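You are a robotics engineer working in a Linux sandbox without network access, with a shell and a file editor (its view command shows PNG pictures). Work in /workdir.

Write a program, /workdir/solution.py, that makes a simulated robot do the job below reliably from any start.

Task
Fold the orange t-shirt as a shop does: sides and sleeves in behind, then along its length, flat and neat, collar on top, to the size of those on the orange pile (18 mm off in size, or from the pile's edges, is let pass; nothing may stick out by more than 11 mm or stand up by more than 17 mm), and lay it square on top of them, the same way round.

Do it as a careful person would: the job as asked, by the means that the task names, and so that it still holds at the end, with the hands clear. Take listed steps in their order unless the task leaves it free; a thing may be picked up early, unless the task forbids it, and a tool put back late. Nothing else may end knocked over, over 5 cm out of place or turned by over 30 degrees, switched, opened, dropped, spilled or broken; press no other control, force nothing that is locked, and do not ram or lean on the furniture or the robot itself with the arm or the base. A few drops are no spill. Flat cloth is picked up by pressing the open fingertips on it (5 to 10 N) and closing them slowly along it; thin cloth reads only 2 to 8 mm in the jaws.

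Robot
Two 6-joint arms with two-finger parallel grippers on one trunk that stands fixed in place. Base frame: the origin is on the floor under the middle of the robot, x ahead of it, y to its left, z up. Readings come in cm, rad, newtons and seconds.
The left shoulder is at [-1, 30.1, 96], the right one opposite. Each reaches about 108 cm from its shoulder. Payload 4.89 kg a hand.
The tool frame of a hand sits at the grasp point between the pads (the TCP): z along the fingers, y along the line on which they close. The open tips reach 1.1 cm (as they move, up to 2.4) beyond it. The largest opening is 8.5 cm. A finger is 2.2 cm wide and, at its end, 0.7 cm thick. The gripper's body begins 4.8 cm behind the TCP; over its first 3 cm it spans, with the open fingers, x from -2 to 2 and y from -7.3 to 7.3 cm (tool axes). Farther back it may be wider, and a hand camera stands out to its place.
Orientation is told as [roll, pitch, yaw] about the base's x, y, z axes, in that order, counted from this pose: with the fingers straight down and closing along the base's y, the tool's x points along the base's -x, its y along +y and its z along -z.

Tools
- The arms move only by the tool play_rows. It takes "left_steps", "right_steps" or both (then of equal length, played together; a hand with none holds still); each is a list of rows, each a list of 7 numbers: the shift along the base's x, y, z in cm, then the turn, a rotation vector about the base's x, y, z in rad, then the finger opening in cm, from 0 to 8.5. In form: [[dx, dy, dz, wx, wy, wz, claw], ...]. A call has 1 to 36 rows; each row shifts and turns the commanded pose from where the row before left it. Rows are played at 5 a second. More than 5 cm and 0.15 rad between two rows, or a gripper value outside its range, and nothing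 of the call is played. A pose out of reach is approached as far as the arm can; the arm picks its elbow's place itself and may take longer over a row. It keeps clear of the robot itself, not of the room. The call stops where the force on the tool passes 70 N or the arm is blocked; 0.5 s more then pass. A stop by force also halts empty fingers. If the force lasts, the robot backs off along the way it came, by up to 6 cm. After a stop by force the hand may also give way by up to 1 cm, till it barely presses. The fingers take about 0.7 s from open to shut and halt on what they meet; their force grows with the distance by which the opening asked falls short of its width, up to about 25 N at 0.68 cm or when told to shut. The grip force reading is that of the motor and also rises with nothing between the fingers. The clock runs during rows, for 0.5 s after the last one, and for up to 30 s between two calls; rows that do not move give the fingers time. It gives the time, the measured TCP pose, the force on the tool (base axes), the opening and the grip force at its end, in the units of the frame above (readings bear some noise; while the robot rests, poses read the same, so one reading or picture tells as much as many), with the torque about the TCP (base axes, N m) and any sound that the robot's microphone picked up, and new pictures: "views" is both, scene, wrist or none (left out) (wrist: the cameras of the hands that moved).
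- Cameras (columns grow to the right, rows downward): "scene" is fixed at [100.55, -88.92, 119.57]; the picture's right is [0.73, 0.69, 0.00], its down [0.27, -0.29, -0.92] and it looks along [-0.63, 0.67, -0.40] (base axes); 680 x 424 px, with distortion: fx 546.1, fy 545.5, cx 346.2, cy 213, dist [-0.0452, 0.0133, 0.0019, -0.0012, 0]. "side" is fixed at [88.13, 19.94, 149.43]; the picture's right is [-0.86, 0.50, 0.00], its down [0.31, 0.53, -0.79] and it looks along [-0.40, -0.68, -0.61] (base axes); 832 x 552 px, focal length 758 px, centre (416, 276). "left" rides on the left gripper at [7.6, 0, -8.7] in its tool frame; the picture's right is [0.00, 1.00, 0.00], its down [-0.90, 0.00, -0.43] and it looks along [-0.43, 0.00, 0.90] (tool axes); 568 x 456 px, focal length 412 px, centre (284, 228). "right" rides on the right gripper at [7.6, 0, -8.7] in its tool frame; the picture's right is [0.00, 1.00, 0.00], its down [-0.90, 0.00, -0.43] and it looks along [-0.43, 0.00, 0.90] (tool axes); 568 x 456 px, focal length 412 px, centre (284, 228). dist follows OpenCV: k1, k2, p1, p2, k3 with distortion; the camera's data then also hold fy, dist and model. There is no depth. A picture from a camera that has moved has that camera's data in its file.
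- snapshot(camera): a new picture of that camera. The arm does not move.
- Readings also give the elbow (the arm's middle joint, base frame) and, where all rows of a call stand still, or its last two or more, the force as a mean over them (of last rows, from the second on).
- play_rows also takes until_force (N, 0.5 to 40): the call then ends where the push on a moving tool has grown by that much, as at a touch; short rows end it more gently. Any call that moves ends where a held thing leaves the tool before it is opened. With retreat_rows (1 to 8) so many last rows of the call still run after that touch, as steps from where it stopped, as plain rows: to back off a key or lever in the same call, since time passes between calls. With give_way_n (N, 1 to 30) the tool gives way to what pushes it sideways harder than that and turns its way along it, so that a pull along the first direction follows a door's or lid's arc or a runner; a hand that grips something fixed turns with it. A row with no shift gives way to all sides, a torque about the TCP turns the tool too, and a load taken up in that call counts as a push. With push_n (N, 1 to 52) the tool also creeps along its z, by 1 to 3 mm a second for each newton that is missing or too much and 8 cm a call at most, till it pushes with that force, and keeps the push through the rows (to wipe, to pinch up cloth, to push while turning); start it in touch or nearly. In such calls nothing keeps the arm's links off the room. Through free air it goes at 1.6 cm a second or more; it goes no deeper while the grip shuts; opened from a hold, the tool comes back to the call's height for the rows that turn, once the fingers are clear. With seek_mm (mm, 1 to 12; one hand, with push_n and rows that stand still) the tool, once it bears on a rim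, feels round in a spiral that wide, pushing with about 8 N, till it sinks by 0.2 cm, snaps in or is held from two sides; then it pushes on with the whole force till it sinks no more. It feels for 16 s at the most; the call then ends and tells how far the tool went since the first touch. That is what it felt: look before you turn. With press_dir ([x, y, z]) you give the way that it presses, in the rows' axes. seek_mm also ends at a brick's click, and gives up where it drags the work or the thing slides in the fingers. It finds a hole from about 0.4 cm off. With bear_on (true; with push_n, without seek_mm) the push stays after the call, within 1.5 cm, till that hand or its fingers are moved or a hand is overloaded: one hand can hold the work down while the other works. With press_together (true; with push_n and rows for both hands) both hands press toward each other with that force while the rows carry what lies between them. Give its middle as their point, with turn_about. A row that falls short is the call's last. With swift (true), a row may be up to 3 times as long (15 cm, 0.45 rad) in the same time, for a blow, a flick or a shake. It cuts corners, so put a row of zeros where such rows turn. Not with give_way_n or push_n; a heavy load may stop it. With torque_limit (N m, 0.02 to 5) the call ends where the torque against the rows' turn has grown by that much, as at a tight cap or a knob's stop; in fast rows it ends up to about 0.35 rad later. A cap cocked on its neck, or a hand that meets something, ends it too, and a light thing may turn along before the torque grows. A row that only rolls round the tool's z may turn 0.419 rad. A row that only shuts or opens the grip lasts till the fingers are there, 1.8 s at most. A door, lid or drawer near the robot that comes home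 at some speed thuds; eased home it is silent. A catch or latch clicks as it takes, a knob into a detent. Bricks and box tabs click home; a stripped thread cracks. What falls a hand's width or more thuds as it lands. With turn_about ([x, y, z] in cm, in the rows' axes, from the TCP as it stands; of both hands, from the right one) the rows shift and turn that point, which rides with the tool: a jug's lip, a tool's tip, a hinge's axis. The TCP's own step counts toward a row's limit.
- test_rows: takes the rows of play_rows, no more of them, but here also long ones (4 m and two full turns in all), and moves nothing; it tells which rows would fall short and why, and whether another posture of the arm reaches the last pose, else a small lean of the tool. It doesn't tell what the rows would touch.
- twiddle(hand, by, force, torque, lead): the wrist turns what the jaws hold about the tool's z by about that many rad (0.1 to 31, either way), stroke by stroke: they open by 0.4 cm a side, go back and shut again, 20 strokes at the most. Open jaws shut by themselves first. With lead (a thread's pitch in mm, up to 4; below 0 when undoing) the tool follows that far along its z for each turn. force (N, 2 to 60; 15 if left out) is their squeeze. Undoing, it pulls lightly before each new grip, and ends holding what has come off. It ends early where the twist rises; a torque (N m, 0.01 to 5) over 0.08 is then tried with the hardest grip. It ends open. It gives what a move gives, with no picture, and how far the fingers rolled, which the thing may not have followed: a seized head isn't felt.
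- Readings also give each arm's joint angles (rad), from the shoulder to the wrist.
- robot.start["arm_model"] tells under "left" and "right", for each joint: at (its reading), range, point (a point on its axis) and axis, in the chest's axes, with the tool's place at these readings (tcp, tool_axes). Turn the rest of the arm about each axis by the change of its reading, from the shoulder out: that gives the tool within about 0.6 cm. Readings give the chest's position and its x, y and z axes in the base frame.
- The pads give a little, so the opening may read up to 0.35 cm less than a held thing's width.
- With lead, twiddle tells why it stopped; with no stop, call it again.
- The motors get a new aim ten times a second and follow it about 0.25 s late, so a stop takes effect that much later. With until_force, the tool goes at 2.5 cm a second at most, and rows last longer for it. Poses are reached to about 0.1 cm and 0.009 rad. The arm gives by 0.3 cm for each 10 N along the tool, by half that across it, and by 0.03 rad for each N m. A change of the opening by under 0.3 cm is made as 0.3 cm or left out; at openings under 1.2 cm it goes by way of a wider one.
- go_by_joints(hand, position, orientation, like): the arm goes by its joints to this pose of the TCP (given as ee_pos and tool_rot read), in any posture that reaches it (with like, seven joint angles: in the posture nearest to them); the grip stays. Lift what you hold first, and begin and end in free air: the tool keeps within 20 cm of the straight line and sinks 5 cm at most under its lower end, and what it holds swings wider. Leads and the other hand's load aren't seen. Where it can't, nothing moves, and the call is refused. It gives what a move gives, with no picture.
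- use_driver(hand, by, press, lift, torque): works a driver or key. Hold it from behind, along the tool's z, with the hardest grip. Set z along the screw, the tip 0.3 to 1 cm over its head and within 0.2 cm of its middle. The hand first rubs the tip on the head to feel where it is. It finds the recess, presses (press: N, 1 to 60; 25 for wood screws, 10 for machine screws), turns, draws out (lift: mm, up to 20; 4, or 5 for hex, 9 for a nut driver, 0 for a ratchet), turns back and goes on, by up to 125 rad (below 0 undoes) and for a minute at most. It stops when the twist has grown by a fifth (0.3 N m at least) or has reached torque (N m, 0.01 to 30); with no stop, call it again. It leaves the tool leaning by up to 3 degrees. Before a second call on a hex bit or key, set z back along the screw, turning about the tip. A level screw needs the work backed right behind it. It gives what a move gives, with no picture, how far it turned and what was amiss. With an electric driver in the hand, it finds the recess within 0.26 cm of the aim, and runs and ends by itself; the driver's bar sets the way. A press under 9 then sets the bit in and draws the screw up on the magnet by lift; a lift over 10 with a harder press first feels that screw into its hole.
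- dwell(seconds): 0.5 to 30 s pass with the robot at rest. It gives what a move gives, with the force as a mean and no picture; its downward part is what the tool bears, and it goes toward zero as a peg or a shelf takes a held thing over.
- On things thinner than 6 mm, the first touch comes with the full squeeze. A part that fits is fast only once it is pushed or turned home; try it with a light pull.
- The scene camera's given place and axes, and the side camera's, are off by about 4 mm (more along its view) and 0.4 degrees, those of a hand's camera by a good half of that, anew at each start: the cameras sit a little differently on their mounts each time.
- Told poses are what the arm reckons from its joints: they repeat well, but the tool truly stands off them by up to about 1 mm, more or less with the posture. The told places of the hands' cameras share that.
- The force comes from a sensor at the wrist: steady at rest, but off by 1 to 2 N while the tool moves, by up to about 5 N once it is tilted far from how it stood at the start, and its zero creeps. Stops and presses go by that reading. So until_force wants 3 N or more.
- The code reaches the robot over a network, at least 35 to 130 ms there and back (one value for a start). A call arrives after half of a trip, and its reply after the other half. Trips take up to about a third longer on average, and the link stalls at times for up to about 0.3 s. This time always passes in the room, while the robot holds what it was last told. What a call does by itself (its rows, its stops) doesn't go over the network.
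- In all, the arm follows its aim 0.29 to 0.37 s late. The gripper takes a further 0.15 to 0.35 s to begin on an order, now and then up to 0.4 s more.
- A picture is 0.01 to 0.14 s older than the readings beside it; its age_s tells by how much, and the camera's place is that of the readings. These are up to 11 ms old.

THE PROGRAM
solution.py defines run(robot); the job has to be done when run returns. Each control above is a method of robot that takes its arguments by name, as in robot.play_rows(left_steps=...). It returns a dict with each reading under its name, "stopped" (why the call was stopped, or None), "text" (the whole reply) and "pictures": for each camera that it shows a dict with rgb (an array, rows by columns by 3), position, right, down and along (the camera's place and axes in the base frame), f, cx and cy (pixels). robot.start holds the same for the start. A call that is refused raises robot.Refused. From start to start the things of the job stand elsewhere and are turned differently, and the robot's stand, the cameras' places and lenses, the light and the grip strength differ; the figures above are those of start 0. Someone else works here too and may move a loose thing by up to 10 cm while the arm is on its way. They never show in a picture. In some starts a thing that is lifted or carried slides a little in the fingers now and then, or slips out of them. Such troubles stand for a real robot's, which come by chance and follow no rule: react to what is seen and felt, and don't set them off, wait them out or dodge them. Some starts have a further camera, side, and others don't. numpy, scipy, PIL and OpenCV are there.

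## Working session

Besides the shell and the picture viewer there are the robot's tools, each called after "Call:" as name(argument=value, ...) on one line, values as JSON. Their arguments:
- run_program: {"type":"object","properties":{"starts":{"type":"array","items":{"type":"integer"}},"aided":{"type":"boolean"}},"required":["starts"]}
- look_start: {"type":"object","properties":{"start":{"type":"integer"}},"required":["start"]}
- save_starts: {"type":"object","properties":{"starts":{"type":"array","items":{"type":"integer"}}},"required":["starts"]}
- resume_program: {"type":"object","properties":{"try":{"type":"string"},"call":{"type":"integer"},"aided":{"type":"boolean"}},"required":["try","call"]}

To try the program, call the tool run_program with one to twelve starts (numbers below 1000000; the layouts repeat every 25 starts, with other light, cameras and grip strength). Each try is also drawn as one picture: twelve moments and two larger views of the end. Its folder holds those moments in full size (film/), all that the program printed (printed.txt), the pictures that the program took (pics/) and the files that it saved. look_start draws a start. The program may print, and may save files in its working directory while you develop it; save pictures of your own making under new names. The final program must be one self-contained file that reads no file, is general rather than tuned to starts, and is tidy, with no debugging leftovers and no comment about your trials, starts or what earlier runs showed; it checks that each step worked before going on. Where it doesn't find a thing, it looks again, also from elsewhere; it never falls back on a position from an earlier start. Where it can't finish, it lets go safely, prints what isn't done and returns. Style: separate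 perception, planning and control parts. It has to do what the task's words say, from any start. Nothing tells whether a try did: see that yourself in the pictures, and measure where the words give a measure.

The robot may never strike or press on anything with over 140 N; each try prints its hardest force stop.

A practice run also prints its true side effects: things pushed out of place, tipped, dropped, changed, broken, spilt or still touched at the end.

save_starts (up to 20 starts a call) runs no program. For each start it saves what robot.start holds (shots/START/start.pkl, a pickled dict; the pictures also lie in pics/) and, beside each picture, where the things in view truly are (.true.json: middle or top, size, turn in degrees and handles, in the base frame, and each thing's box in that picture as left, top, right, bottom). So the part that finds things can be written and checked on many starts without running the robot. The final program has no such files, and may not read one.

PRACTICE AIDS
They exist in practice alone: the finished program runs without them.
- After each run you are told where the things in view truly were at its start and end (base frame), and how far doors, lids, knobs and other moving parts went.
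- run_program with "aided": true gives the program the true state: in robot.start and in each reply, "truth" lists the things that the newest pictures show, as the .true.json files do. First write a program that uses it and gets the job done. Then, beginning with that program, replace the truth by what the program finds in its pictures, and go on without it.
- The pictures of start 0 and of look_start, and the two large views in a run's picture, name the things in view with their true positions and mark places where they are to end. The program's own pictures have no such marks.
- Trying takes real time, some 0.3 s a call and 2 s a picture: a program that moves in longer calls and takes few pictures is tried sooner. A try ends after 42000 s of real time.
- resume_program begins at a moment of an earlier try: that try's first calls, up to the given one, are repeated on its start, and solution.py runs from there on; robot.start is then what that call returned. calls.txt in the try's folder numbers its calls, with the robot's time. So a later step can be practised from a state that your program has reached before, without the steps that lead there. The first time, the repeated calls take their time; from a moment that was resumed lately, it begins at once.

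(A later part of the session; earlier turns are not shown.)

```bash
cd /workdir && cat dev/x_debug.py dev/e8.py
```

```text
import time


class Spy:
    """Development wrapper: logs every call."""
    def __init__(s, robot):
        s.r = robot; s.start = robot.start; s.t0 = time.time(); s.n = 0; s.truth = robot.start.get('truth'); s.Refused = robot.Refused; s.k = 0
        s.f = open('log.txt', 'w')
    def note(s, *a):
        print(*a, file=s.f, flush=True)
    def __getattr__(s, name):
        def call(**k):
            res = getattr(s.r, name)(**k); s.n += 1
            if res.get('truth'): s.truth = res['truth']
            if name == 'snapshot': s.note(f"#{s.n} snap {k['camera']}")
            elif name == 'test_rows': s.note(f"#{s.n} test", res['text'][:200])
            elif 'clock' in res:
                hs = [h for h in HANDS if h + '_steps' in k] or HANDS
                opts = {a: b for a, b in k.items() if not a.endswith('_steps')}
                s.note(f"#{s.n} [{time.time()-s.t0:.0f}s] t={res['clock']} n={len(k.get(hs[0]+'_steps',[]))}", opts or '', res['stopped'] or '',
                       *[f"{h[0].upper()}{np.round(res[h+'_ee_pos'],1).tolist()} {np.round(res[h+'_tool_rot'],2).tolist()} F{res[h+'_contact_force']} o{res[h+'_opening']} g{res[h+'_grip_force']}".replace(', ', ',') for h in hs],
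                       *[l for l in res['text'].split('\n') if 'short' in l or 'sound' in l])
            return res
        return call
    def shirt(s):
        return next((t for t in s.truth or [] if t['name'] == 'orange t-shirt'), None)
    def show(s, view, name, marks=(), lines=(), mask=None):
        im = np.ascontiguousarray(view.rgb[..., ::-1])
        s.k += 1
        cv2.imwrite(f'raw{s.k:02d}_{name}.png', im)
        t = s.shirt()
        if t:
            for p, l in zip(t['own_corners'] + [t['neck']], ['H', 'h', 'S', 's', 'N']):
                cv2.circle(im, s.px(p), 2, (255, 0, 0), -1); cv2.putText(im, l, s.px(p), 0, .45, (255, 0, 0), 1)
            s.note('  truth', s.k, name, {a: t[a] for a in ('own_corners', 'neck', 'top_z', 'lies_open')})
        s.last = (f'top{s.k:02d}_{name}.png', im)
        s.add(marks, lines)
    def px(s, p):
        return tuple(int(round(float(c))) for c in xy_to_cell(np.asarray(p)[:2])[::-1])
    def add(s, marks=(), lines=(), colour=(255, 255, 0)):
        name, im = s.last
        for p in marks: cv2.circle(im, s.px(p), 4, (0, 255, 0), 1)
        for l in lines: cv2.polylines(im, [np.array([s.px(p) for p in l])], False, colour, 1)
        cv2.imwrite(name, im)


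def dense(P, n=12):
    return np.vstack([a + (b - a) * np.linspace(0, 1, n)[:, None] for a, b in zip(P, np.roll(P, -1, 0))])


def spy(robot):
    global SPY
    SPY = Spy(robot); SPY.step = 'survey'

    def hook(cls, name, before=None, after=None):
        old = getattr(cls, name)
        def new(self, *a, **k):
            if before: before(self, *a, **k)
            r = old(self, *a, **k)
            if after: after(self, r, *a, **k)
            return r
        setattr(cls, name, new)

    def looked(j, r, *a, **k):
        flat, cr = j.cloth.drapes; d = flat if flat.match > cr[0].match - .02 else cr[0]
        SPY.show(j.view, SPY.step, lines=[d.place(dense(OUTLINE))] if SPY.step not in ('fold', 'survey', 'string', 'crease', 'turnover') else [])
        SPY.note('  LOOK', SPY.k, SPY.step, 'flat', round(flat.match, 3), 'creased', round(cr[0].match, 3), 'area', round(j.cloth.mask.sum() * CELL ** 2), 'face_up', j.cloth.face_up(d), 'FLAT' if j.cloth.flat_frame else '')

    def moving(h, move):
        SPY.step = move.name
        SPY.note('MOVE', move.name, 'end', move.lay.end.round(1), 'drag', move.lay.drag.round(2), 'cost', round(move.lay.cost, 1))

    def folding(h, fold):
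        grasps, targets = fold.grasps, fold.targets
        SPY.step = 'fold'; SPY.note('FOLD', {n: (g.xy.round(1), targets[n].round(1)) for n, g in grasps.items()}); SPY.add(list(targets.values()))

    def pinching(h, grasps, *a, **k):
        if hasattr(SPY, 'last'):
            SPY.add(lines=[np.array([g.xy + normal_of(g.ridge) * g.opening / 2, g.xy - normal_of(g.ridge) * g.opening / 2, g.xy, g.xy + g.ridge]) - np.array(g.sweep) * g.opening / 2 for g in grasps.values()], colour=(0, 255, 0))

    def located(j, f, up, low, high):
        c = j.cloth
        SPY.note('  LOCATE', f.origin.round(1), round(np.degrees(angle_of(f.up)), 1), 'match', round(c.match(f, low, high), 3))
        for sg in (1, -1): SPY.note('    side', sg, c.profile(f, 0, sg, range(2, 45, 4)).round(1).tolist())
        for sg in (1, -1): SPY.note('    end', sg, c.profile(f, 1, sg, range(-9, 10, 3)).round(1).tolist())
        SPY.add(lines=[f.world(np.clip(dense(OUTLINE), (low, -9), (high, 99)))])

    hook(Job, 'locate', after=located)
    hook(Job, 'look', after=looked); hook(Job, 'survey', after=looked)
    hook(Hands, 'hang_and_lay', before=moving); hook(Hands, 'fold_over', before=folding); hook(Hands, 'pinch', before=pinching)
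    return SPY


def report_box(c, b):
    f = b.frame
    SPY.note('  BOX', f.origin.round(1), round(np.degrees(angle_of(f.up)), 1), b.size.round(1))
    for sg in (1, -1): SPY.note('    side', sg, c.profile(f, 0, sg, range(-10, 11, 2)).round(1).tolist())
    for sg in (1, -1): SPY.note('    end', sg, c.profile(f, 1, sg, range(-9, 10, 3)).round(1).tolist())


def one_hand(j, package, edge):
    a, hd, pile, c, f = j.arms, j.hands, j.pile, j.cloth, package.frame
    n = {'fold': -1, 'open': 1}[edge]
    g = edge_grasp(f.world((0, c.extent(f, 1, n, 0))), -n * f.up, f.side, 3.2, 1.2)
    held = f.local(g.xy)[1]; D = abs(held) + package.size[1] / 2
    drag = n * pile.frame.up; end = pile.frame.world((0, held))
    turn = wrap(angle_of(pile.frame.up) - angle_of(f.up) + (np.pi if edge == 'open' else 0))
    hd.make_way('left')
    yaw = choose_yaws({'right': g}, {'right': (end, turn)})['right']
    hd.pinch({'right': g}, {'right': yaw})
    top = TABLE_Z + PILE_HEIGHT
    a.travel({'right': [(at_height(g.xy, TABLE_Z + 3), yaw, NO_TILT), (at_height(g.xy - n * f.up * D * .4, TABLE_Z + D * .6), yaw, NO_TILT),
                        (at_height(g.xy - n * f.up * D * .6, top + D + 2), yaw, NO_TILT), (at_height(end - drag * (D + 2), top + D + 2), yaw + turn, NO_TILT)]}, 18)
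    SPY.snapshot(camera='scene')
    a.travel({'right': [(at_height(end - drag * (2 + D * .75), top + 1 + D * .75), yaw + turn, NO_TILT), (at_height(end - drag * 4, top + 3.4), yaw + turn, NO_TILT),
                        (at_height(end, top + 2.2), yaw + turn, NO_TILT)]}, 12)
    hd.release(['right'], 1.5 * drag, 4.1)


def show_pile(j):
    pile = j.pile
    j.hands.make_way('left')
    v, m = j.view_pile(PILE_HEIGHT + 1)
    SPY.show(v, 'placed', lines=[pile.frame.world(np.array([(1, 1), (1, -1), (-1, -1), (-1, 1), (1, 1)]) * pile.size / 2)])
    report_box(Cloth(v, m), pile)
    SPY.snapshot(camera='scene')


def run(robot):
    global CLOSING_STEPS
    j = Job(spy(robot)); note = SPY.note
    j.survey()
    note('table', j.table, 'pile', j.pile.frame.origin, np.degrees(angle_of(j.pile.frame.up)) - 90, j.pile.size)
    k = min(((distance(j.pile.frame.origin, p), v) for p, v in (((59, -34.4), 0), ((49.4, -38.6), 1), ((57.2, -37), 2), ((64.8, -41.2), 3), ((41.6, -20.6), 4), ((76, -80), 5))))[1]
    way = ['two', 'two', 'two', 'two', 'open', 'fold'][k]
    CLOSING_STEPS = [2, 1, 2, 1, 2, 2][k]
    note('variant', way, CLOSING_STEPS)
    try:
        j.spread()
        package = j.fold_length(j.fold_sides())
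        report_box(j.cloth, package)
        if way == 'two':
            j.hands.hang_and_lay(turnover_move(j.cloth, package, j.pile.frame, PILE_HEIGHT))
        elif way == 'open':
            one_hand(j, package, 'open')
        else:
            goal = Frame((j.table.near + 20, package.frame.origin[1]), (1, 0))
            j.perform(turnover_move(j.cloth, package, goal, 0), 1.2)
            package = j.cloth.box(goal.up); report_box(j.cloth, package)
            one_hand(j, package, 'fold')
        show_pile(j)
    except Mishap as m:
        print('gave up', m); j.hands.put_down()
```

```bash
cd /workdir && cat dev/b_percep.py dev/b2_shape.py
```

```text
# ---------------------------------------------------------------- perception
CELL = 0.25
MAP_X, MAP_Y = (12.0, 124.0), (-112.0, 96.0)
MAP_SHAPE = (int((MAP_X[1] - MAP_X[0]) / CELL), int((MAP_Y[1] - MAP_Y[0]) / CELL))


def cell_to_xy(rows, cols):
    return np.stack([MAP_X[1] - np.asarray(rows) * CELL, MAP_Y[1] - np.asarray(cols) * CELL], -1)


def xy_to_cell(xy):
    xy = np.asarray(xy, float)
    return (MAP_X[1] - xy[..., 0]) / CELL, (MAP_Y[1] - xy[..., 1]) / CELL


MAP_XY = cell_to_xy(*np.indices(MAP_SHAPE))


def project(picture, points):
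    offset = np.asarray(points, float) - picture["position"]
    depth = np.maximum(offset @ picture["along"], 1e-3)
    u = picture["f"] * (offset @ picture["right"]) / depth + picture["cx"]
    v = picture["f"] * (offset @ picture["down"]) / depth + picture["cy"]
    return np.stack([u, v], -1) - 0.5


def clear_of_fingers(picture):
    """The pixels of a hand camera that the open fingers don't cover."""
    height, width = picture["rgb"].shape[:2]
    clear = np.ones((height, width), np.uint8)
    outline = np.array([(-0.32, 0.125), (-0.44, 0.125), (-0.8, 0.45), (-0.8, 0.7), (-0.44, 0.7), (-0.305, 0.3)])
    for side in (1, -1):
        corners = outline * (side, 1) * picture["f"] + (picture["cx"], picture["cy"])
        cv2.fillPoly(clear, [corners.astype(np.int32)], 0)
    clear[:2] = clear[-2:] = clear[:, :2] = clear[:, -2:] = 0
    return clear


def flatten(picture, z):
    """A hand camera's picture laid on the level plane z, and how steeply it sees each cell."""
    points = np.dstack([MAP_XY, np.full(MAP_SHAPE, z)])
    pixels = np.clip(project(picture, points), -10, 2000).astype(np.float32)
    rgb = cv2.remap(np.asarray(picture["rgb"]), pixels, None, cv2.INTER_LINEAR)
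    seen = cv2.remap(clear_of_fingers(picture), pixels, None, cv2.INTER_NEAREST)
    offset = picture["position"] - points
    return rgb, seen * offset[..., 2] / np.linalg.norm(offset, axis=-1)


def orange(rgb):
    r, g, b = np.moveaxis(cv2.GaussianBlur(rgb, (0, 0), 0.6).astype(np.float32), -1, 0)
    return (r - g > 0.17 * (r + g)) & (r - b > 0.3 * (r + b)) & (r > 28)


def disc(radius):
    size = 2 * int(round(radius / CELL)) + 1
    return cv2.getStructuringElement(cv2.MORPH_ELLIPSE, (size, size))


def grown(mask, radius):
    change = cv2.dilate if radius > 0 else cv2.erode
    return change(mask.astype(np.uint8), disc(abs(radius))) > 0


class TopView:
    """The table from above, joined from hand-camera pictures."""

    def __init__(self, pictures, z):
        self.pictures = pictures
        layers, steepness = map(np.array, zip(*(flatten(p, z) for p in pictures)))
        best = steepness.argmax(0)
        self.rgb = np.take_along_axis(layers, best[None, ..., None], 0)[0]
        self.seen = steepness.max(0) > 0
        self.rgb[~self.seen] = 0
        self.orange = orange(self.rgb) & self.seen
        self.pale = self.seen & (self.rgb[..., 2] > 0.6 * self.rgb[..., 0])

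    def blobs(self, least_area=40.0):
        labels, count = ndimage.label(grown(grown(self.orange, 0.3), -0.3))
        masks = [labels == i + 1 for i in range(count) if (labels == i + 1).sum() * CELL ** 2 > least_area]
        return [ndimage.binary_fill_holes(m) for m in sorted(masks, key=np.sum, reverse=True)]


def points_of(mask):
    return MAP_XY[mask]


def table_bounds(view, inside):
    """Near, far and left edge of the light table top round a place on it."""
    grey = cv2.GaussianBlur(view.rgb.astype(np.float32).mean(2), (0, 0), 1.0)
    usable = grown(view.seen & ~grown(view.orange, 3), -1)
    row, col = (int(c) for c in xy_to_cell(inside))

    def edge(image, ok, start, step, lane):
        level = np.log(image[:, lane] + 5)
        drop = level - np.roll(level, -6 * step, 0)
        valid = ok[:, lane] & np.roll(ok[:, lane], -6 * step, 0)
        score = np.array([np.median(d[v]) if v.sum() > 30 else 0 for d, v in zip(drop, valid)])
        index = np.arange(start, len(score) - 7 if step > 0 else 7, step)
        hits = np.flatnonzero(score[index] > 0.12)
        if not len(hits):
            return None
        near = index[hits[0]:hits[0] + 8]
        return near[score[near].argmax()] + 3 * step

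    lane = slice(max(col - 120, 0), col + 80)
    near, far = edge(grey, usable, row, 1, lane), edge(grey, usable, row, -1, lane)
    left = edge(grey.T, usable.T, col, -1, slice(row - 60, row + 80))
    return (None if near is None else MAP_X[1] - near * CELL, None if far is None else MAP_X[1] - far * CELL,
            None if left is None else MAP_Y[1] - left * CELL)


# The shirt lying flat, in cm: u across it, v from the hem toward the collar.
HEM_CORNER, CUFF_CORNER, COLLAR_CORNER = np.array([17.0, 0.0]), np.array([26.5, 34.0]), np.array([5.5, 46.4])
HALF_OUTLINE = np.array([HEM_CORNER, (16.5, 27.5), (19.3, 26.0), CUFF_CORNER, (14.5, 42.0), (6.4, 45.4), COLLAR_CORNER, (0, 45.1)])
OUTLINE = np.vstack([HALF_OUTLINE, HALF_OUTLINE[-2::-1] * (-1, 1)])
SHIRT_MIDDLE, PRINT_MIDDLE = np.array([0.0, 23.5]), np.array([0.0, 27.0])
MIRROR = np.array([-1, 1])


def shirt_top(u):
    """How far the shirt reaches from its hem at a distance from its middle line."""
    return np.interp(np.abs(u), *HALF_OUTLINE[:2:-1].T)


def distance_field(mask):
    """Signed distance in cm from a mask's border, below zero inside."""
    return ((ndimage.distance_transform_edt(~mask) - ndimage.distance_transform_edt(mask)) * CELL).astype(np.float32)


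def sample(field, rows, cols):
    return ndimage.map_coordinates(field, [rows, cols], order=1, mode="nearest")


def outline_field():
    canvas = np.zeros((320, 320), np.uint8)
    cv2.fillPoly(canvas, [np.round((OUTLINE - SHIRT_MIDDLE + 40) / CELL * 16).astype(np.int32)], 1, shift=4)
    return distance_field(canvas > 0) + CELL / 2


OUTLINE_FIELD = outline_field()


def outside_shirt(uv):
    """How far points of the shirt's own plane lie outside its outline."""
    cells = (uv - SHIRT_MIDDLE + 40) / CELL
    return sample(OUTLINE_FIELD, cells[..., 1], cells[..., 0])


class Drape:
    """The shirt on the table, doubled over along one crease at most."""

    def __init__(self, centre, angle, crease_angle=0.0, crease_offset=99.0):
        self.frame = Frame(np.asarray(centre) - SHIRT_MIDDLE[1] * heading(angle), heading(angle))
        self.crease_normal, self.crease_offset = heading(crease_angle), crease_offset
        self.match = 0.0

    def beyond_crease(self, uv):
        return (uv - SHIRT_MIDDLE) @ self.crease_normal - self.crease_offset

    def mirrored(self, uv):
        return uv - 2 * self.beyond_crease(uv)[..., None] * self.crease_normal

    def place(self, uv):
        """Where points of the shirt lie on the table."""
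        uv = np.asarray(uv, float)
        return self.frame.world(np.where(self.beyond_crease(uv)[..., None] > 0, self.mirrored(uv), uv))

    def cover(self, xy, softness):
        """1 where the shirt covers the table, 0 elsewhere."""
        uv = self.frame.local(xy)
        outside = np.maximum(self.beyond_crease(uv), np.minimum(outside_shirt(uv), outside_shirt(self.mirrored(uv))))
        return np.clip(0.5 - outside / softness, 0, 1)


COARSE_GRID = np.stack(np.meshgrid(*[np.arange(-36, 36.1, 1.5)] * 2), -1).reshape(-1, 2)


@functools.cache
def drape_catalogue():
    """Outlines of the shirt with all sorts of creases, each centred on its own middle."""
    entries, covers = [], []
    for crease_angle in np.radians(np.arange(0, 360, 6)):
        for offset in np.arange(0, 29, 1.5):
            weights = Drape((0, 0), 0, crease_angle, offset).cover(COARSE_GRID, 1.5)
            centre = -weights @ COARSE_GRID / weights.sum()
            entries.append((centre, crease_angle, offset))
            covers.append(Drape(centre, 0, crease_angle, offset).cover(COARSE_GRID, 1.5))
    return entries, np.array(covers, np.float32)


def refine_drape(mask_field, points, guess):
    """Adjusts a drape's numbers (angles are scaled to cm at 20 cm) till it covers the mask best."""
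    seen = np.clip(0.5 - sample(mask_field, *xy_to_cell(points)), 0, 1)

    def build(p):
        return Drape(p[:2], p[2] / 20, *((p[3] / 20, p[4]) if len(p) > 3 else ()))

    def mismatch(p):
        cover = build(p).cover(points, 1.0)
        return np.abs(cover - seen).sum() / np.maximum(cover, seen).sum()

    simplex = np.vstack([guess, guess + 1.2 * np.eye(len(guess))])
    result = optimize.minimize(mismatch, guess, method="Nelder-Mead", options=dict(initial_simplex=simplex, xatol=0.05, fatol=1e-4))
    drape = build(result.x)
    drape.match = 1 - result.fun
    return drape


def fit_drapes(mask):
    """The flat shirt that explains a mask best, and the best creased ones."""
    field, middle = distance_field(mask), points_of(mask).mean(0)
    points = MAP_XY[::4, ::4][field[::4, ::4] < 9]
    angles = np.radians(np.arange(0, 360, 5))
    turned = np.array([np.clip(0.5 - sample(field, *xy_to_cell(Frame(middle, heading(a)).world(COARSE_GRID[:, ::-1])))
                               / 1.5, 0, 1) for a in angles], np.float32)
    entries, covers = drape_catalogue()
    common = covers @ turned.T
    matches = common / (covers.sum(1)[:, None] + turned.sum(1) - common)
    creased = []
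    for _ in range(6):
        entry, turn = np.unravel_index(matches.argmax(), matches.shape)
        centre, crease_angle, offset = entries[entry]
        start = Frame(middle, heading(angles[turn])).world(centre[::-1])
        creased.append(refine_drape(field, points, np.array([*start, 20 * angles[turn], 20 * crease_angle, offset])))
        matches[:, np.abs(wrap(angles - angles[turn])) < 0.3] = 0
    flat = max((refine_drape(field, points, np.array([*middle, 20 * a])) for a in np.arange(6) * np.pi / 3), key=lambda d: d.match)
    return flat, sorted(creased, key=lambda d: -d.match)


@dataclass
class Corner:
    """A corner of the cloth's outline; `fill` is 0.25 at a right angle and 0.5 at a straight edge."""
    tip: np.ndarray
    inward: np.ndarray
    fill: float


def corners_of(mask, radius=3.5):
    kernel = disc(radius).astype(np.float32)
    fill = cv2.filter2D(mask.astype(np.float32), -1, kernel / kernel.sum())
    border = mask & ~grown(mask, -CELL)
    tips, fills, points = points_of(border), fill[border], points_of(mask)
    corners = []
    for i in np.argsort(fills):
        if fills[i] > 0.42:
            break
        if fills[i] <= fills[distance(tips, tips[i]) < 3].min() and all(distance(c.tip, tips[i]) > 3 for c in corners):
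            inward = unit(points[distance(points, tips[i]) < radius].mean(0) - tips[i])
            corners.append(Corner(tips[i], inward, float(fills[i])))
    return corners


class Cloth:
    """What a view from above tells about the loose shirt."""

    def __init__(self, view, mask):
        self.mask, self.points = mask, points_of(mask)
        self.middle = self.points.mean(0)
        self.corners = corners_of(mask)
        self.print_points = points_of(grown(grown(mask, -1) & view.pale, -CELL))

    def drapes(self):
        return fit_drapes(self.mask)

    def face_up(self, drape):
        """Whether the part of a drape that is not doubled over shows its front; None if that can't be told."""
        shown = (distance(self.print_points, drape.place(PRINT_MIDDLE)) < 11).sum() * CELL ** 2
        overlaid = outside_shirt(drape.mirrored(PRINT_MIDDLE[None]))[0] < 2 or abs(drape.beyond_crease(PRINT_MIDDLE)) < 4
        if shown < 22 and overlaid:
            return None
        return bool(shown > 10) == bool(drape.beyond_crease(PRINT_MIDDLE) < 0)

    def extent(self, frame, axis, sign, across, band=0.6):
        """The outermost u (axis 0) or v (axis 1) of the cloth at a value of the other; 0 where there is none."""
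        local = frame.local(self.points)
        lane = local[np.abs(local[:, 1 - axis] - across) < band, axis]
        return sign * (sign * lane).max() if len(lane) else 0.0

    def profile(self, frame, axis, sign, spots):
        return np.array([self.extent(frame, axis, sign, spot) for spot in spots])

    def locate(self, up, low, high):
        """The shirt's frame, given roughly its `up` and that it is folded in at u = low and u = high (or infinity)."""
        shape = COARSE_GRID + SHIRT_MIDDLE
        shape = shape[(outside_shirt(shape) < 0) & (low < shape[:, 0]) & (shape[:, 0] < high)]
        frame = Frame(self.middle - Frame((0, 0), up).direction(shape.mean(0)), up)
        creases = [u for u in (low, high) if np.isfinite(u)]
        sides, spots = (creases, np.arange(4, 40, 3.0)) if creases else ((-16.8, 16.8), np.arange(4, 23, 2.0))
        for _ in range(3):
            offsets = np.mean([self.profile(frame, 0, np.sign(u), spots) - u for u in sides], 0)
            slope, offset = stats.siegelslopes(offsets, spots)
            frame = Frame(frame.world((offset, 0)), frame.direction((slope, 1)))
            frame = Frame(frame.world((0, np.median(self.profile(frame, 1, -1, np.arange(-8, 9, 2))))), frame.up)
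        return frame

    def match(self, frame, low, high):
        """How well the cloth covers the outline of a shirt folded in at u = low and u = high."""
        uv = frame.local(MAP_XY[::2, ::2]).reshape(-1, 2)
        wanted, seen = (outside_shirt(uv) < 0) & (low < uv[:, 0]) & (uv[:, 0] < high), self.mask[::2, ::2].ravel()
        return (wanted & seen).sum() / (wanted | seen).sum()

    def flat_frame(self):
        """The shirt's frame if its body lies flat, whatever the sleeves do; else None."""
        flat = self.drapes[0]
        if flat.match < 0.8:
            return None
        frame = self.locate(flat.frame.up, -np.inf, np.inf)
        across, along = np.array([-14.0, -10, -5.5, 0, 5.5, 10, 14]), (3, 8, 14, 20)
        flaws = [self.profile(frame, 1, -1, across), self.profile(frame, 1, 1, across[2:5]) - shirt_top(across[2:5]),
                 self.profile(frame, 0, 1, along) - self.profile(frame, 0, -1, along) - 33.5]
        return frame if np.abs(np.concatenate(flaws)).max() < 3.0 else None

    def box(self, up):
        """The rectangle round a folded shirt, with v nearest to `up`."""
        frame = box_round(self.mask).frame
        frame = Frame(frame.origin, max((frame.up, -frame.up, frame.side, -frame.side), key=lambda way: way @ up))
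        spots = np.arange(-7, 8, 2.0)
        sides = [self.profile(frame, 0, sign, spots) for sign in (-1, 1)]
        frame = Frame(frame.origin, frame.direction((stats.siegelslopes(np.mean(sides, 0), spots)[0], 1)))
        low, high = (np.array([np.median(self.profile(frame, 0, sign, spots)), self.extent(frame, 1, sign, 0, 8)]) for sign in (-1, 1))
        return Box(Frame(frame.world((low + high) / 2), frame.up), high - low)


def box_round(mask):
    """The least rectangle round a mask."""
    centre, size, degrees = cv2.minAreaRect(points_of(mask).astype(np.float32))
    return Box(Frame(centre, heading(np.radians(degrees))), np.array(size[::-1]))


def pile_likeness(mask):
    """How well a blob fills a rectangle of about a folded shirt's size."""
    size = box_round(mask).size
    return mask.sum() * CELL ** 2 / size.prod() if 17 < size.min() and size.max() < 31 else 0.0


def folded_shirt_box(view, mask):
    """The rectangle of a folded shirt, with v toward the end where the collar's seams show."""
    box = box_round(mask)
    grey = np.log(view.rgb[..., 0].astype(np.float32) + 5)
    seams = np.abs(cv2.GaussianBlur(grey, (0, 0), 1.0) - cv2.GaussianBlur(grey, (0, 0), 4.0))
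    ways = []
    for sign in (1, -1):
        ways += [Box(Frame(box.frame.origin, sign * box.frame.up), box.size),
                 Box(Frame(box.frame.origin, sign * box.frame.side), box.size[::-1])]
    plain = grown(mask, -2.2)

    def collar_signs(way):
        return seams[plain & (distance(MAP_XY, way.frame.world((0, way.size[1] / 2 - 3))) < 5.5)].mean()

    return max((w for w in ways if w.size[1] > w.size[0] - 0.5), key=collar_signs)
```

```bash
cd /workdir && for s in 26 50; do echo "=== $s"; awk '/MOVE crease/{p=1} p' runs/011_start$s/log.txt | grep -v snap | cut -c1-330; done
```

```text
=== 26
MOVE crease end [70.8 22.5] drag [0.82 0.57] cost 0.9
#89 [1238s] t=202.8 n=25   L[35.6,4.1,76.6] [-0.0,0.0,-0.35] F[0.2,-1.1,0.8] o3.59 g0.0 R[75.0,-10.0,76.7] [-0.01,-0.0,2.8] F[0.0,-0.5,1.1] o3.59 g0.1
#90 [1245s] t=204.2 n=3 {'push_n': 6.0}  L[35.6,4.1,76.5] [-0.0,0.0,-0.35] F[-0.1,0.0,3.5] o3.59 g0.1 R[75.0,-9.9,76.6] [-0.0,-0.0,2.8] F[-0.8,-0.5,4.7] o3.64 g0.2
#91 [1306s] t=211.1 n=4   L[35.6,4.0,76.6] [-0.0,-0.0,-0.34] F[0.0,0.1,4.0] o0.57 g3.4 R[74.9,-10.0,76.7] [-0.0,0.0,2.8] F[0.0,-1.2,4.4] o0.65 g2.6
#92 [1370s] t=215.3 n=17   L[26.0,16.3,115.4] [-0.0,0.01,-0.96] F[0.6,-1.1,-0.3] o0.36 g26.7 R[49.6,-17.4,115.3] [-0.0,-0.0,2.18] F[0.7,0.4,-0.4] o0.39 g26.4
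#93 [1436s] t=219.2 n=16   L[58.8,39.6,77.8] [0.0,-0.01,-0.96] F[-0.5,-1.1,-0.2] o0.36 g26.3 R[82.7,5.4,77.7] [0.0,-0.0,2.18] F[0.1,-0.5,-0.1] o0.39 g26.9
#94 [1457s] t=222.4 n=9   L[60.3,40.7,86.8] [0.01,-0.01,-0.96] F[0.2,-0.5,0.2] o3.17 g0.1 R[84.2,6.3,83.8] [-0.01,-0.0,2.18] F[1.1,0.6,-0.7] o3.2 g0.1 right hand out of reach, approached as far as the arm can: row 9 (row 9: joint 3 at its end (1 is at the shoulder); short by 3.0 cm and 0.0 rad)
#95 [1460s] t=227.2 n=20   L[53.6,26.9,124.1] [-0.0,0.43,-0.0] F[1.8,-0.8,-1.3] o8.53 g0.0 R[52.5,-3.2,124.0] [0.0,0.42,0.0] F[1.5,0.0,0.4] o8.48 g0.1
#98 [1461s] t=228.8 n=3   L[52.9,26.8,124.4] [-0.0,0.17,-0.0] F[1.6,-0.3,-0.4] o8.53 g0.1 R[52.9,-3.1,124.4] [0.0,0.17,-0.0] F[0.6,-0.2,0.9] o8.48 g0.0
  truth 8 crease {'own_corners': [[78.2, 2.0, 75.1], [62.8, -10.6, 75.1], [33.8, 14.2, 75.4], [50.3, 26.6, 75.7]], 'neck': [49.6, 37.5, 74.2], 'top_z': 76.5, 'lies_open': 0.76}
  LOOK 8 crease flat 0.796 creased 0.932 area 1368 face_up None 
  LOCATE [75.9 -1.4] 125.6 match 0.911
    side 1 [16.3, 16.6, 16.8, 16.8, 16.9, 17.0, 17.1, 22.0, 24.3, 25.9, 20.3]
    side -1 [-10.8, -10.7, -10.3, -10.4, -10.4, -10.4, -10.4, -10.3, -10.5, -10.8, -10.9]
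    end 1 [46.6, 47.9, 46.9, 47.0, 47.8, 48.0, 46.8]
    end -1 [-0.6, -0.1, -0.0, -0.0, 0.1, 0.2, 0.2]
FOLD {'left': (array([35.6, 15.2]), array([56.2, 29.9])), 'right': (array([63. , -8.1]), array([69.3, -3.5]))}
#101 [1468s] t=234.4 n=21   L[33.9,13.9,76.6] [-0.0,-0.0,-0.95] F[0.2,-0.2,0.9] o4.08 g0.3 R[61.6,-9.1,76.6] [0.0,-0.0,2.18] F[0.2,-0.6,0.7] o3.33 g0.1
#102 [1478s] t=235.9 n=3 {'push_n': 6.0}  L[33.9,14.0,76.5] [0.0,-0.0,-0.95] F[-0.3,-0.5,3.2] o4.08 g0.7 R[61.7,-9.0,76.5] [-0.01,0.0,2.19] F[-0.3,-1.1,6.3] o3.35 g0.7
#103 [1491s] t=237.4 n=4   L[35.5,15.2,76.6] [0.0,0.0,-0.95] F[-1.2,-1.5,4.4] o0.31 g27.0 R[63.0,-8.0,76.6] [-0.01,0.0,2.19] F[-0.6,-0.8,4.5] o0.23 g26.6
#104 [1517s] t=240.5 n=12   L[56.2,29.8,77.8] [-0.0,-0.01,-0.95] F[0.0,-1.0,1.0] o0.31 g27.1 R[69.2,-3.5,77.7] [0.0,-0.0,2.19] F[0.7,-0.1,0.7] o0.23 g26.7
#105 [1534s] t=243.7 n=9   L[57.7,31.0,86.9] [-0.0,-0.01,-0.95] F[0.0,-0.1,-0.2] o3.2 g0.1 R[70.8,-2.4,86.7] [0.0,-0.0,2.18] F[-0.1,-0.9,-0.1] o3.25 g0.1
#106 [1537s] t=248.2 n=19   L[60.3,32.6,124.2] [0.0,0.43,0.0] F[1.3,-0.1,-1.0] o8.53 g0.1 R[52.9,2.7,122.9] [0.0,0.3,0.0] F[0.8,-0.2,0.6] o8.48 g0.0
#109 [1538s] t=249.8 n=3   L[59.6,32.7,124.3] [0.0,0.17,0.0] F[1.1,-0.3,-0.6] o8.53 g0.0 R[56.5,2.7,123.8] [0.0,0.12,0.0] F[0.9,-0.1,0.4] o8.48 g0.0
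  truth 9 fold {'own_corners': [[78.2, 1.9, 75.2], [71.4, -4.1, 75.1], [57.7, 30.8, 75.4], [50.3, 26.2, 75.2]], 'neck': [49.1, 37.1, 74.2], 'top_z': 76.5, 'lies_open': 0.56}
  LOOK 9 fold flat 0.651 creased 0.874 area 993 face_up None 
  LOCATE [75.8 -1.5] 125.4 match 0.951
    side 1 [10.6, 10.7, 10.7, 10.6, 10.6, 10.5, 10.4, 10.3, 10.4, 10.4, 10.3]
    side -1 [-10.8, -10.7, -10.6, -10.5, -10.5, -10.6, -10.5, -10.2, -10.2, -10.5, -10.6]
    end 1 [46.5, 48.1, 46.9, 46.8, 47.7, 48.4, 46.6]
    end -1 [-0.5, -0.1, -0.0, -0.0, 0.0, 0.0, 0.0]
FOLD {'left': (array([81.3,  5.1]), array([55.2, 41.8])), 'right': (array([67.6, -4.1]), array([42. , 31.8]))}
#112 [1545s] t=255.8 n=23   L[82.5,3.6,76.9] [0.0,0.0,-2.53] F[-0.3,-0.8,0.9] o3.87 g0.0 R[68.7,-5.7,76.9] [-0.0,-0.0,0.61] F[0.2,0.0,0.2] o3.95 g0.0
#113 [1553s] t=257.2 n=3 {'push_n': 6.0}  L[82.5,3.6,76.6] [0.0,0.0,-2.52] F[-0.2,-0.1,3.7] o3.87 g0.2 R[68.7,-5.7,76.6] [0.0,-0.0,0.61] F[-1.6,-1.2,6.3] o3.95 g0.3
#114 [1565s] t=258.7 n=4   L[81.4,5.1,76.9] [-0.0,0.01,-2.53] F[-0.4,-1.2,4.0] o0.36 g27.0 R[67.6,-4.2,76.8] [0.0,-0.0,0.61] F[0.5,-1.1,5.8] o0.31 g27.0
#115 [1602s] t=262.9 n=21   L[57.8,38.1,87.7] [0.0,-0.0,-2.53] F[0.1,-1.6,0.5] o0.36 g26.9 R[45.4,27.0,89.1] [-0.0,0.0,0.62] F[0.1,-0.6,-0.1] o0.31 g26.5 right hand out of reach, approached as far as the arm can: row 17 (row 17: the arm would meet the other arm; short by 2.2 cm and 0.0 rad)
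#116 [1617s] t=264.4 n=5   L[56.2,40.4,82.0] [0.0,-0.0,-2.52] F[-0.5,-0.8,0.0] o0.36 g27.2 R[44.0,29.1,84.7] [-0.0,0.0,0.62] F[0.1,0.0,-0.2] o0.31 g26.8 right hand out of reach, approached as far as the arm can: row 3 (row 3: the arm would meet the other arm; short by 2.4 cm and 0.0 rad)
#117 [1628s] t=265.5 n=4   L[55.8,41.1,80.3] [0.0,-0.0,-2.52] F[-0.6,-1.0,0.5] o0.36 g26.8 R[43.4,29.7,83.0] [-0.0,0.0,0.61] F[-0.1,0.3,-0.3] o0.31 g27.0 right hand out of reach, approached as far as the arm can: row 2 (row 2: the arm would meet the other arm; short by 1.6 cm and 0.0 rad)
#118 [1654s] t=268.9 n=9   L[55.7,41.1,89.4] [0.0,-0.0,-2.52] F[-0.3,-0.9,0.0] o4.99 g0.1 R[43.4,29.8,92.2] [-0.0,0.0,0.61] F[0.1,-0.5,-0.2] o5.04 g0.1
=== 50
MOVE crease end [56.  -4.6] drag [-0.94  0.34] cost 6.3
#60 [718s] t=125.5 n=28   L[50.9,-3.6,76.6] [-0.0,-0.0,-0.02] F[0.0,0.4,2.6] o3.6 g0.4 R[91.9,-4.6,76.8] [-0.08,0.17,3.12] F[-1.7,-0.3,5.5] o3.63 g0.5
#61 [729s] t=126.7 n=3 {'push_n': 6.0}  L[50.9,-3.6,76.5] [-0.0,-0.0,-0.02] F[-0.2,0.2,5.0] o3.6 g0.9 R[91.9,-4.6,76.8] [-0.08,0.17,3.12] F[-1.6,-0.9,6.0] o3.63 g0.4
#62 [810s] t=133.6 n=4   L[51.0,-3.6,76.6] [0.0,-0.01,-0.02] F[0.8,-0.9,5.8] o0.53 g3.5 R[91.8,-4.6,76.8] [-0.09,0.17,3.12] F[-0.5,-0.4,2.9] o0.26 g35.9
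#63 [860s] t=139.0 n=24   L[98.9,1.6,114.4] [0.9,-0.04,-1.94] F[1.2,-0.9,-0.1] o0.26 g35.8 R[86.5,-37.6,115.4] [-0.09,-0.03,1.22] F[0.1,0.3,-0.9] o0.26 g35.9
#64 [895s] t=142.9 n=16   L[63.1,15.0,77.8] [0.0,-0.0,-1.92] F[0.4,-0.1,0.3] o0.23 g35.9 R[48.8,-24.3,77.7] [0.0,-0.0,1.22] F[0.0,-0.6,0.1] o0.26 g35.9
#65 [914s] t=145.9 n=9   L[61.3,15.7,86.8] [0.0,-0.0,-1.92] F[-0.6,1.3,0.2] o3.17 g0.0 R[47.1,-23.7,86.9] [0.0,-0.0,1.22] F[-0.6,-0.1,-0.3] o3.2 g0.0
#66 [916s] t=150.0 n=17   L[60.0,4.0,122.1] [0.0,0.24,0.0] F[-1.2,0.2,0.0] o8.51 g0.0 R[65.3,-26.0,123.0] [0.0,0.32,0.0] F[-0.7,0.1,-0.3] o8.51 g0.0
#69 [918s] t=151.3 n=3   L[63.7,4.0,123.0] [0.0,0.06,0.0] F[0.1,1.0,0.8] o8.51 g0.2 R[69.9,-26.0,124.0] [0.0,0.16,0.0] F[-0.4,0.4,-0.5] o8.51 g0.0
  truth 6 crease {'own_corners': [[69.2, 14.2, 74.7], [85.9, 8.9, 74.2], [85.1, -28.3, 74.4], [62.5, -24.4, 75.6]], 'neck': [58.2, -31.3, 74.2], 'top_z': 76.6, 'lies_open': 0.75}
  LOOK 6 crease flat 0.804 creased 0.967 area 1341 face_up None 
  LOCATE [71.5 13.3] -107.6 match 0.947
    side 1 [17.1, 17.3, 17.4, 17.4, 17.2, 17.2, 17.1, 22.8, 26.2, 23.5, 17.6]
    side -1 [-9.6, -9.9, -10.2, -10.5, -10.7, -10.6, -10.5, -10.3, -10.4, -10.6, -10.5]
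    end 1 [45.6, 46.5, 46.6, 46.2, 46.7, 47.7, 45.9]
    end -1 [0.0, -0.0, 0.0, -0.0, -0.1, 0.1, 0.2]
FOLD {'left': (array([85.3,  7.1]), array([76.5,  9.9])), 'right': (array([ 83.4, -26.7]), array([ 58.6, -18.8]))}
#72 [925s] t=156.6 n=19   L[86.7,6.7,76.7] [0.0,-0.0,-1.88] F[-0.1,0.2,0.6] o3.37 g0.1 R[85.2,-27.3,76.6] [0.0,-0.0,1.26] F[-0.1,-0.2,0.3] o4.12 g0.1
#73 [934s] t=157.8 n=3 {'push_n': 6.0}  L[86.8,6.7,76.5] [0.0,-0.0,-1.88] F[0.1,0.7,5.6] o3.37 g0.1 R[85.2,-27.3,76.4] [0.0,-0.01,1.26] F[-0.8,-0.3,6.4] o4.16 g1.6
#74 [949s] t=159.3 n=4   L[85.2,7.1,76.6] [0.0,-0.0,-1.88] F[1.0,0.5,6.0] o0.23 g35.5 R[83.3,-26.8,76.6] [0.0,-0.01,1.26] F[1.5,-0.7,5.7] o0.23 g35.9
#75 [982s] t=162.5 n=13   L[76.4,9.8,77.6] [0.0,-0.0,-1.88] F[-0.4,0.0,0.8] o0.23 g36.2 R[58.5,-18.8,77.6] [-0.0,0.0,1.26] F[0.0,0.1,0.7] o0.23 g35.5
#76 [1005s] t=165.6 n=9   L[74.7,10.5,86.6] [0.0,-0.0,-1.88] F[-0.4,0.4,0.0] o3.17 g0.0 R[56.7,-18.2,86.7] [-0.0,0.0,1.26] F[0.1,0.1,-0.4] o3.23 g0.1
#77 [1007s] t=169.6 n=17   L[57.1,5.9,123.3] [0.0,0.35,0.0] F[-0.6,0.8,0.4] o8.51 g0.1 R[61.3,-24.0,123.9] [0.0,0.41,-0.0] F[0.1,0.8,-0.7] o8.51 g0.1
#80 [1009s] t=171.1 n=3   L[60.8,6.0,124.2] [-0.0,0.15,0.0] F[-0.4,0.2,0.6] o8.51 g0.1 R[61.7,-24.1,124.4] [-0.0,0.17,-0.0] F[-0.6,0.5,0.2] o8.51 g0.3
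  truth 7 fold {'own_corners': [[69.3, 14.2, 74.7], [77.7, 11.3, 75.1], [57.8, -20.0, 75.4], [62.7, -24.5, 75.4]], 'neck': [58.4, -31.3, 74.2], 'top_z': 77.6, 'lies_open': 0.54}
  LOOK 7 fold flat 0.638 creased 0.874 area 959 face_up None 
  LOCATE [71.9 13.3] -108.3 match 0.956
    side 1 [10.3, 11.0, 10.8, 10.2, 10.5, 10.5, 10.4, 10.2, 10.2, 10.2, 9.7]
    side -1 [-9.8, -10.1, -10.4, -10.6, -10.7, -10.7, -10.4, -10.1, -10.3, -10.3, -10.1]
    end 1 [45.5, 46.4, 46.8, 46.2, 46.6, 47.5, 45.7]
    end -1 [0.2, 0.2, 0.1, -0.0, -0.1, -0.1, -0.1]
FOLD {'left': (array([64., 13.]), array([ 50.8, -26.8])), 'right': (array([78.8,  8.4]), array([ 65.4, -32. ]))}
#83 [1016s] t=177.6 n=26   L[64.4,14.8,77.0] [-0.0,0.0,-0.32] F[-0.3,0.4,0.9] o3.89 g0.0 R[79.6,10.3,77.0] [0.0,0.0,2.83] F[0.1,-0.3,0.5] o3.93 g0.0
#84 [1026s] t=178.8 n=3 {'push_n': 6.0}  L[64.5,14.8,76.6] [-0.0,0.0,-0.32] F[-1.0,1.3,4.6] o3.89 g0.0 R[79.6,10.4,76.7] [0.0,0.0,2.83] F[-0.5,0.5,5.9] o3.96 g0.5
#85 [1043s] t=180.3 n=4   L[63.9,13.0,76.8] [0.0,0.0,-0.32] F[0.0,1.6,3.9] o0.33 g35.5 R[79.0,8.5,76.9] [0.0,0.0,2.83] F[0.3,1.7,5.6] o0.4 g35.7
#86 [1077s] t=183.5 n=20   L[56.2,-10.3,92.7] [-0.0,0.0,-0.32] F[0.0,0.5,-0.2] o0.33 g35.8 R[70.2,-17.3,92.6] [0.0,0.0,2.82] F[0.0,0.4,-0.1] o0.4 g35.9 left hand out of reach, approached as far as the arm can: row 12 (row 12: the arm would meet the other arm; short by 2.1 cm and 0.0 rad)
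#87 [1094s] t=185.1 n=8   L[54.1,-16.6,87.2] [-0.0,0.0,-0.32] F[-0.3,0.1,-0.1] o0.33 g36.2 R[67.8,-24.7,85.6] [0.0,0.0,2.82] F[-0.2,0.7,0.1] o0.4 g36.0 left hand out of reach, approached as far as the arm can: row 4 (row 4: the arm would meet the other arm; short by 2.4 cm and 0.0 rad)
#88 [1106s] t=186.2 n=6   L[53.4,-18.8,85.3] [-0.0,0.0,-0.32] F[0.3,0.7,0.2] o0.33 g36.0 R[67.1,-26.8,83.4] [0.0,0.0,2.82] F[-0.4,0.1,0.1] o0.4 g35.3 left hand out of reach, approached as far as the arm can: row 2 (row 2: the arm would meet the other arm; short by 1.1 cm and 0.0 rad)
#89 [1121s] t=189.4 n=9   L[53.4,-18.9,94.4] [0.0,0.0,-0.32] F[-0.3,0.0,0.3] o5.05 g0.1 R[67.1,-26.8,92.6] [0.0,0.0,2.82] F[0.0,-0.2,-0.3] o5.05 g0.1
```

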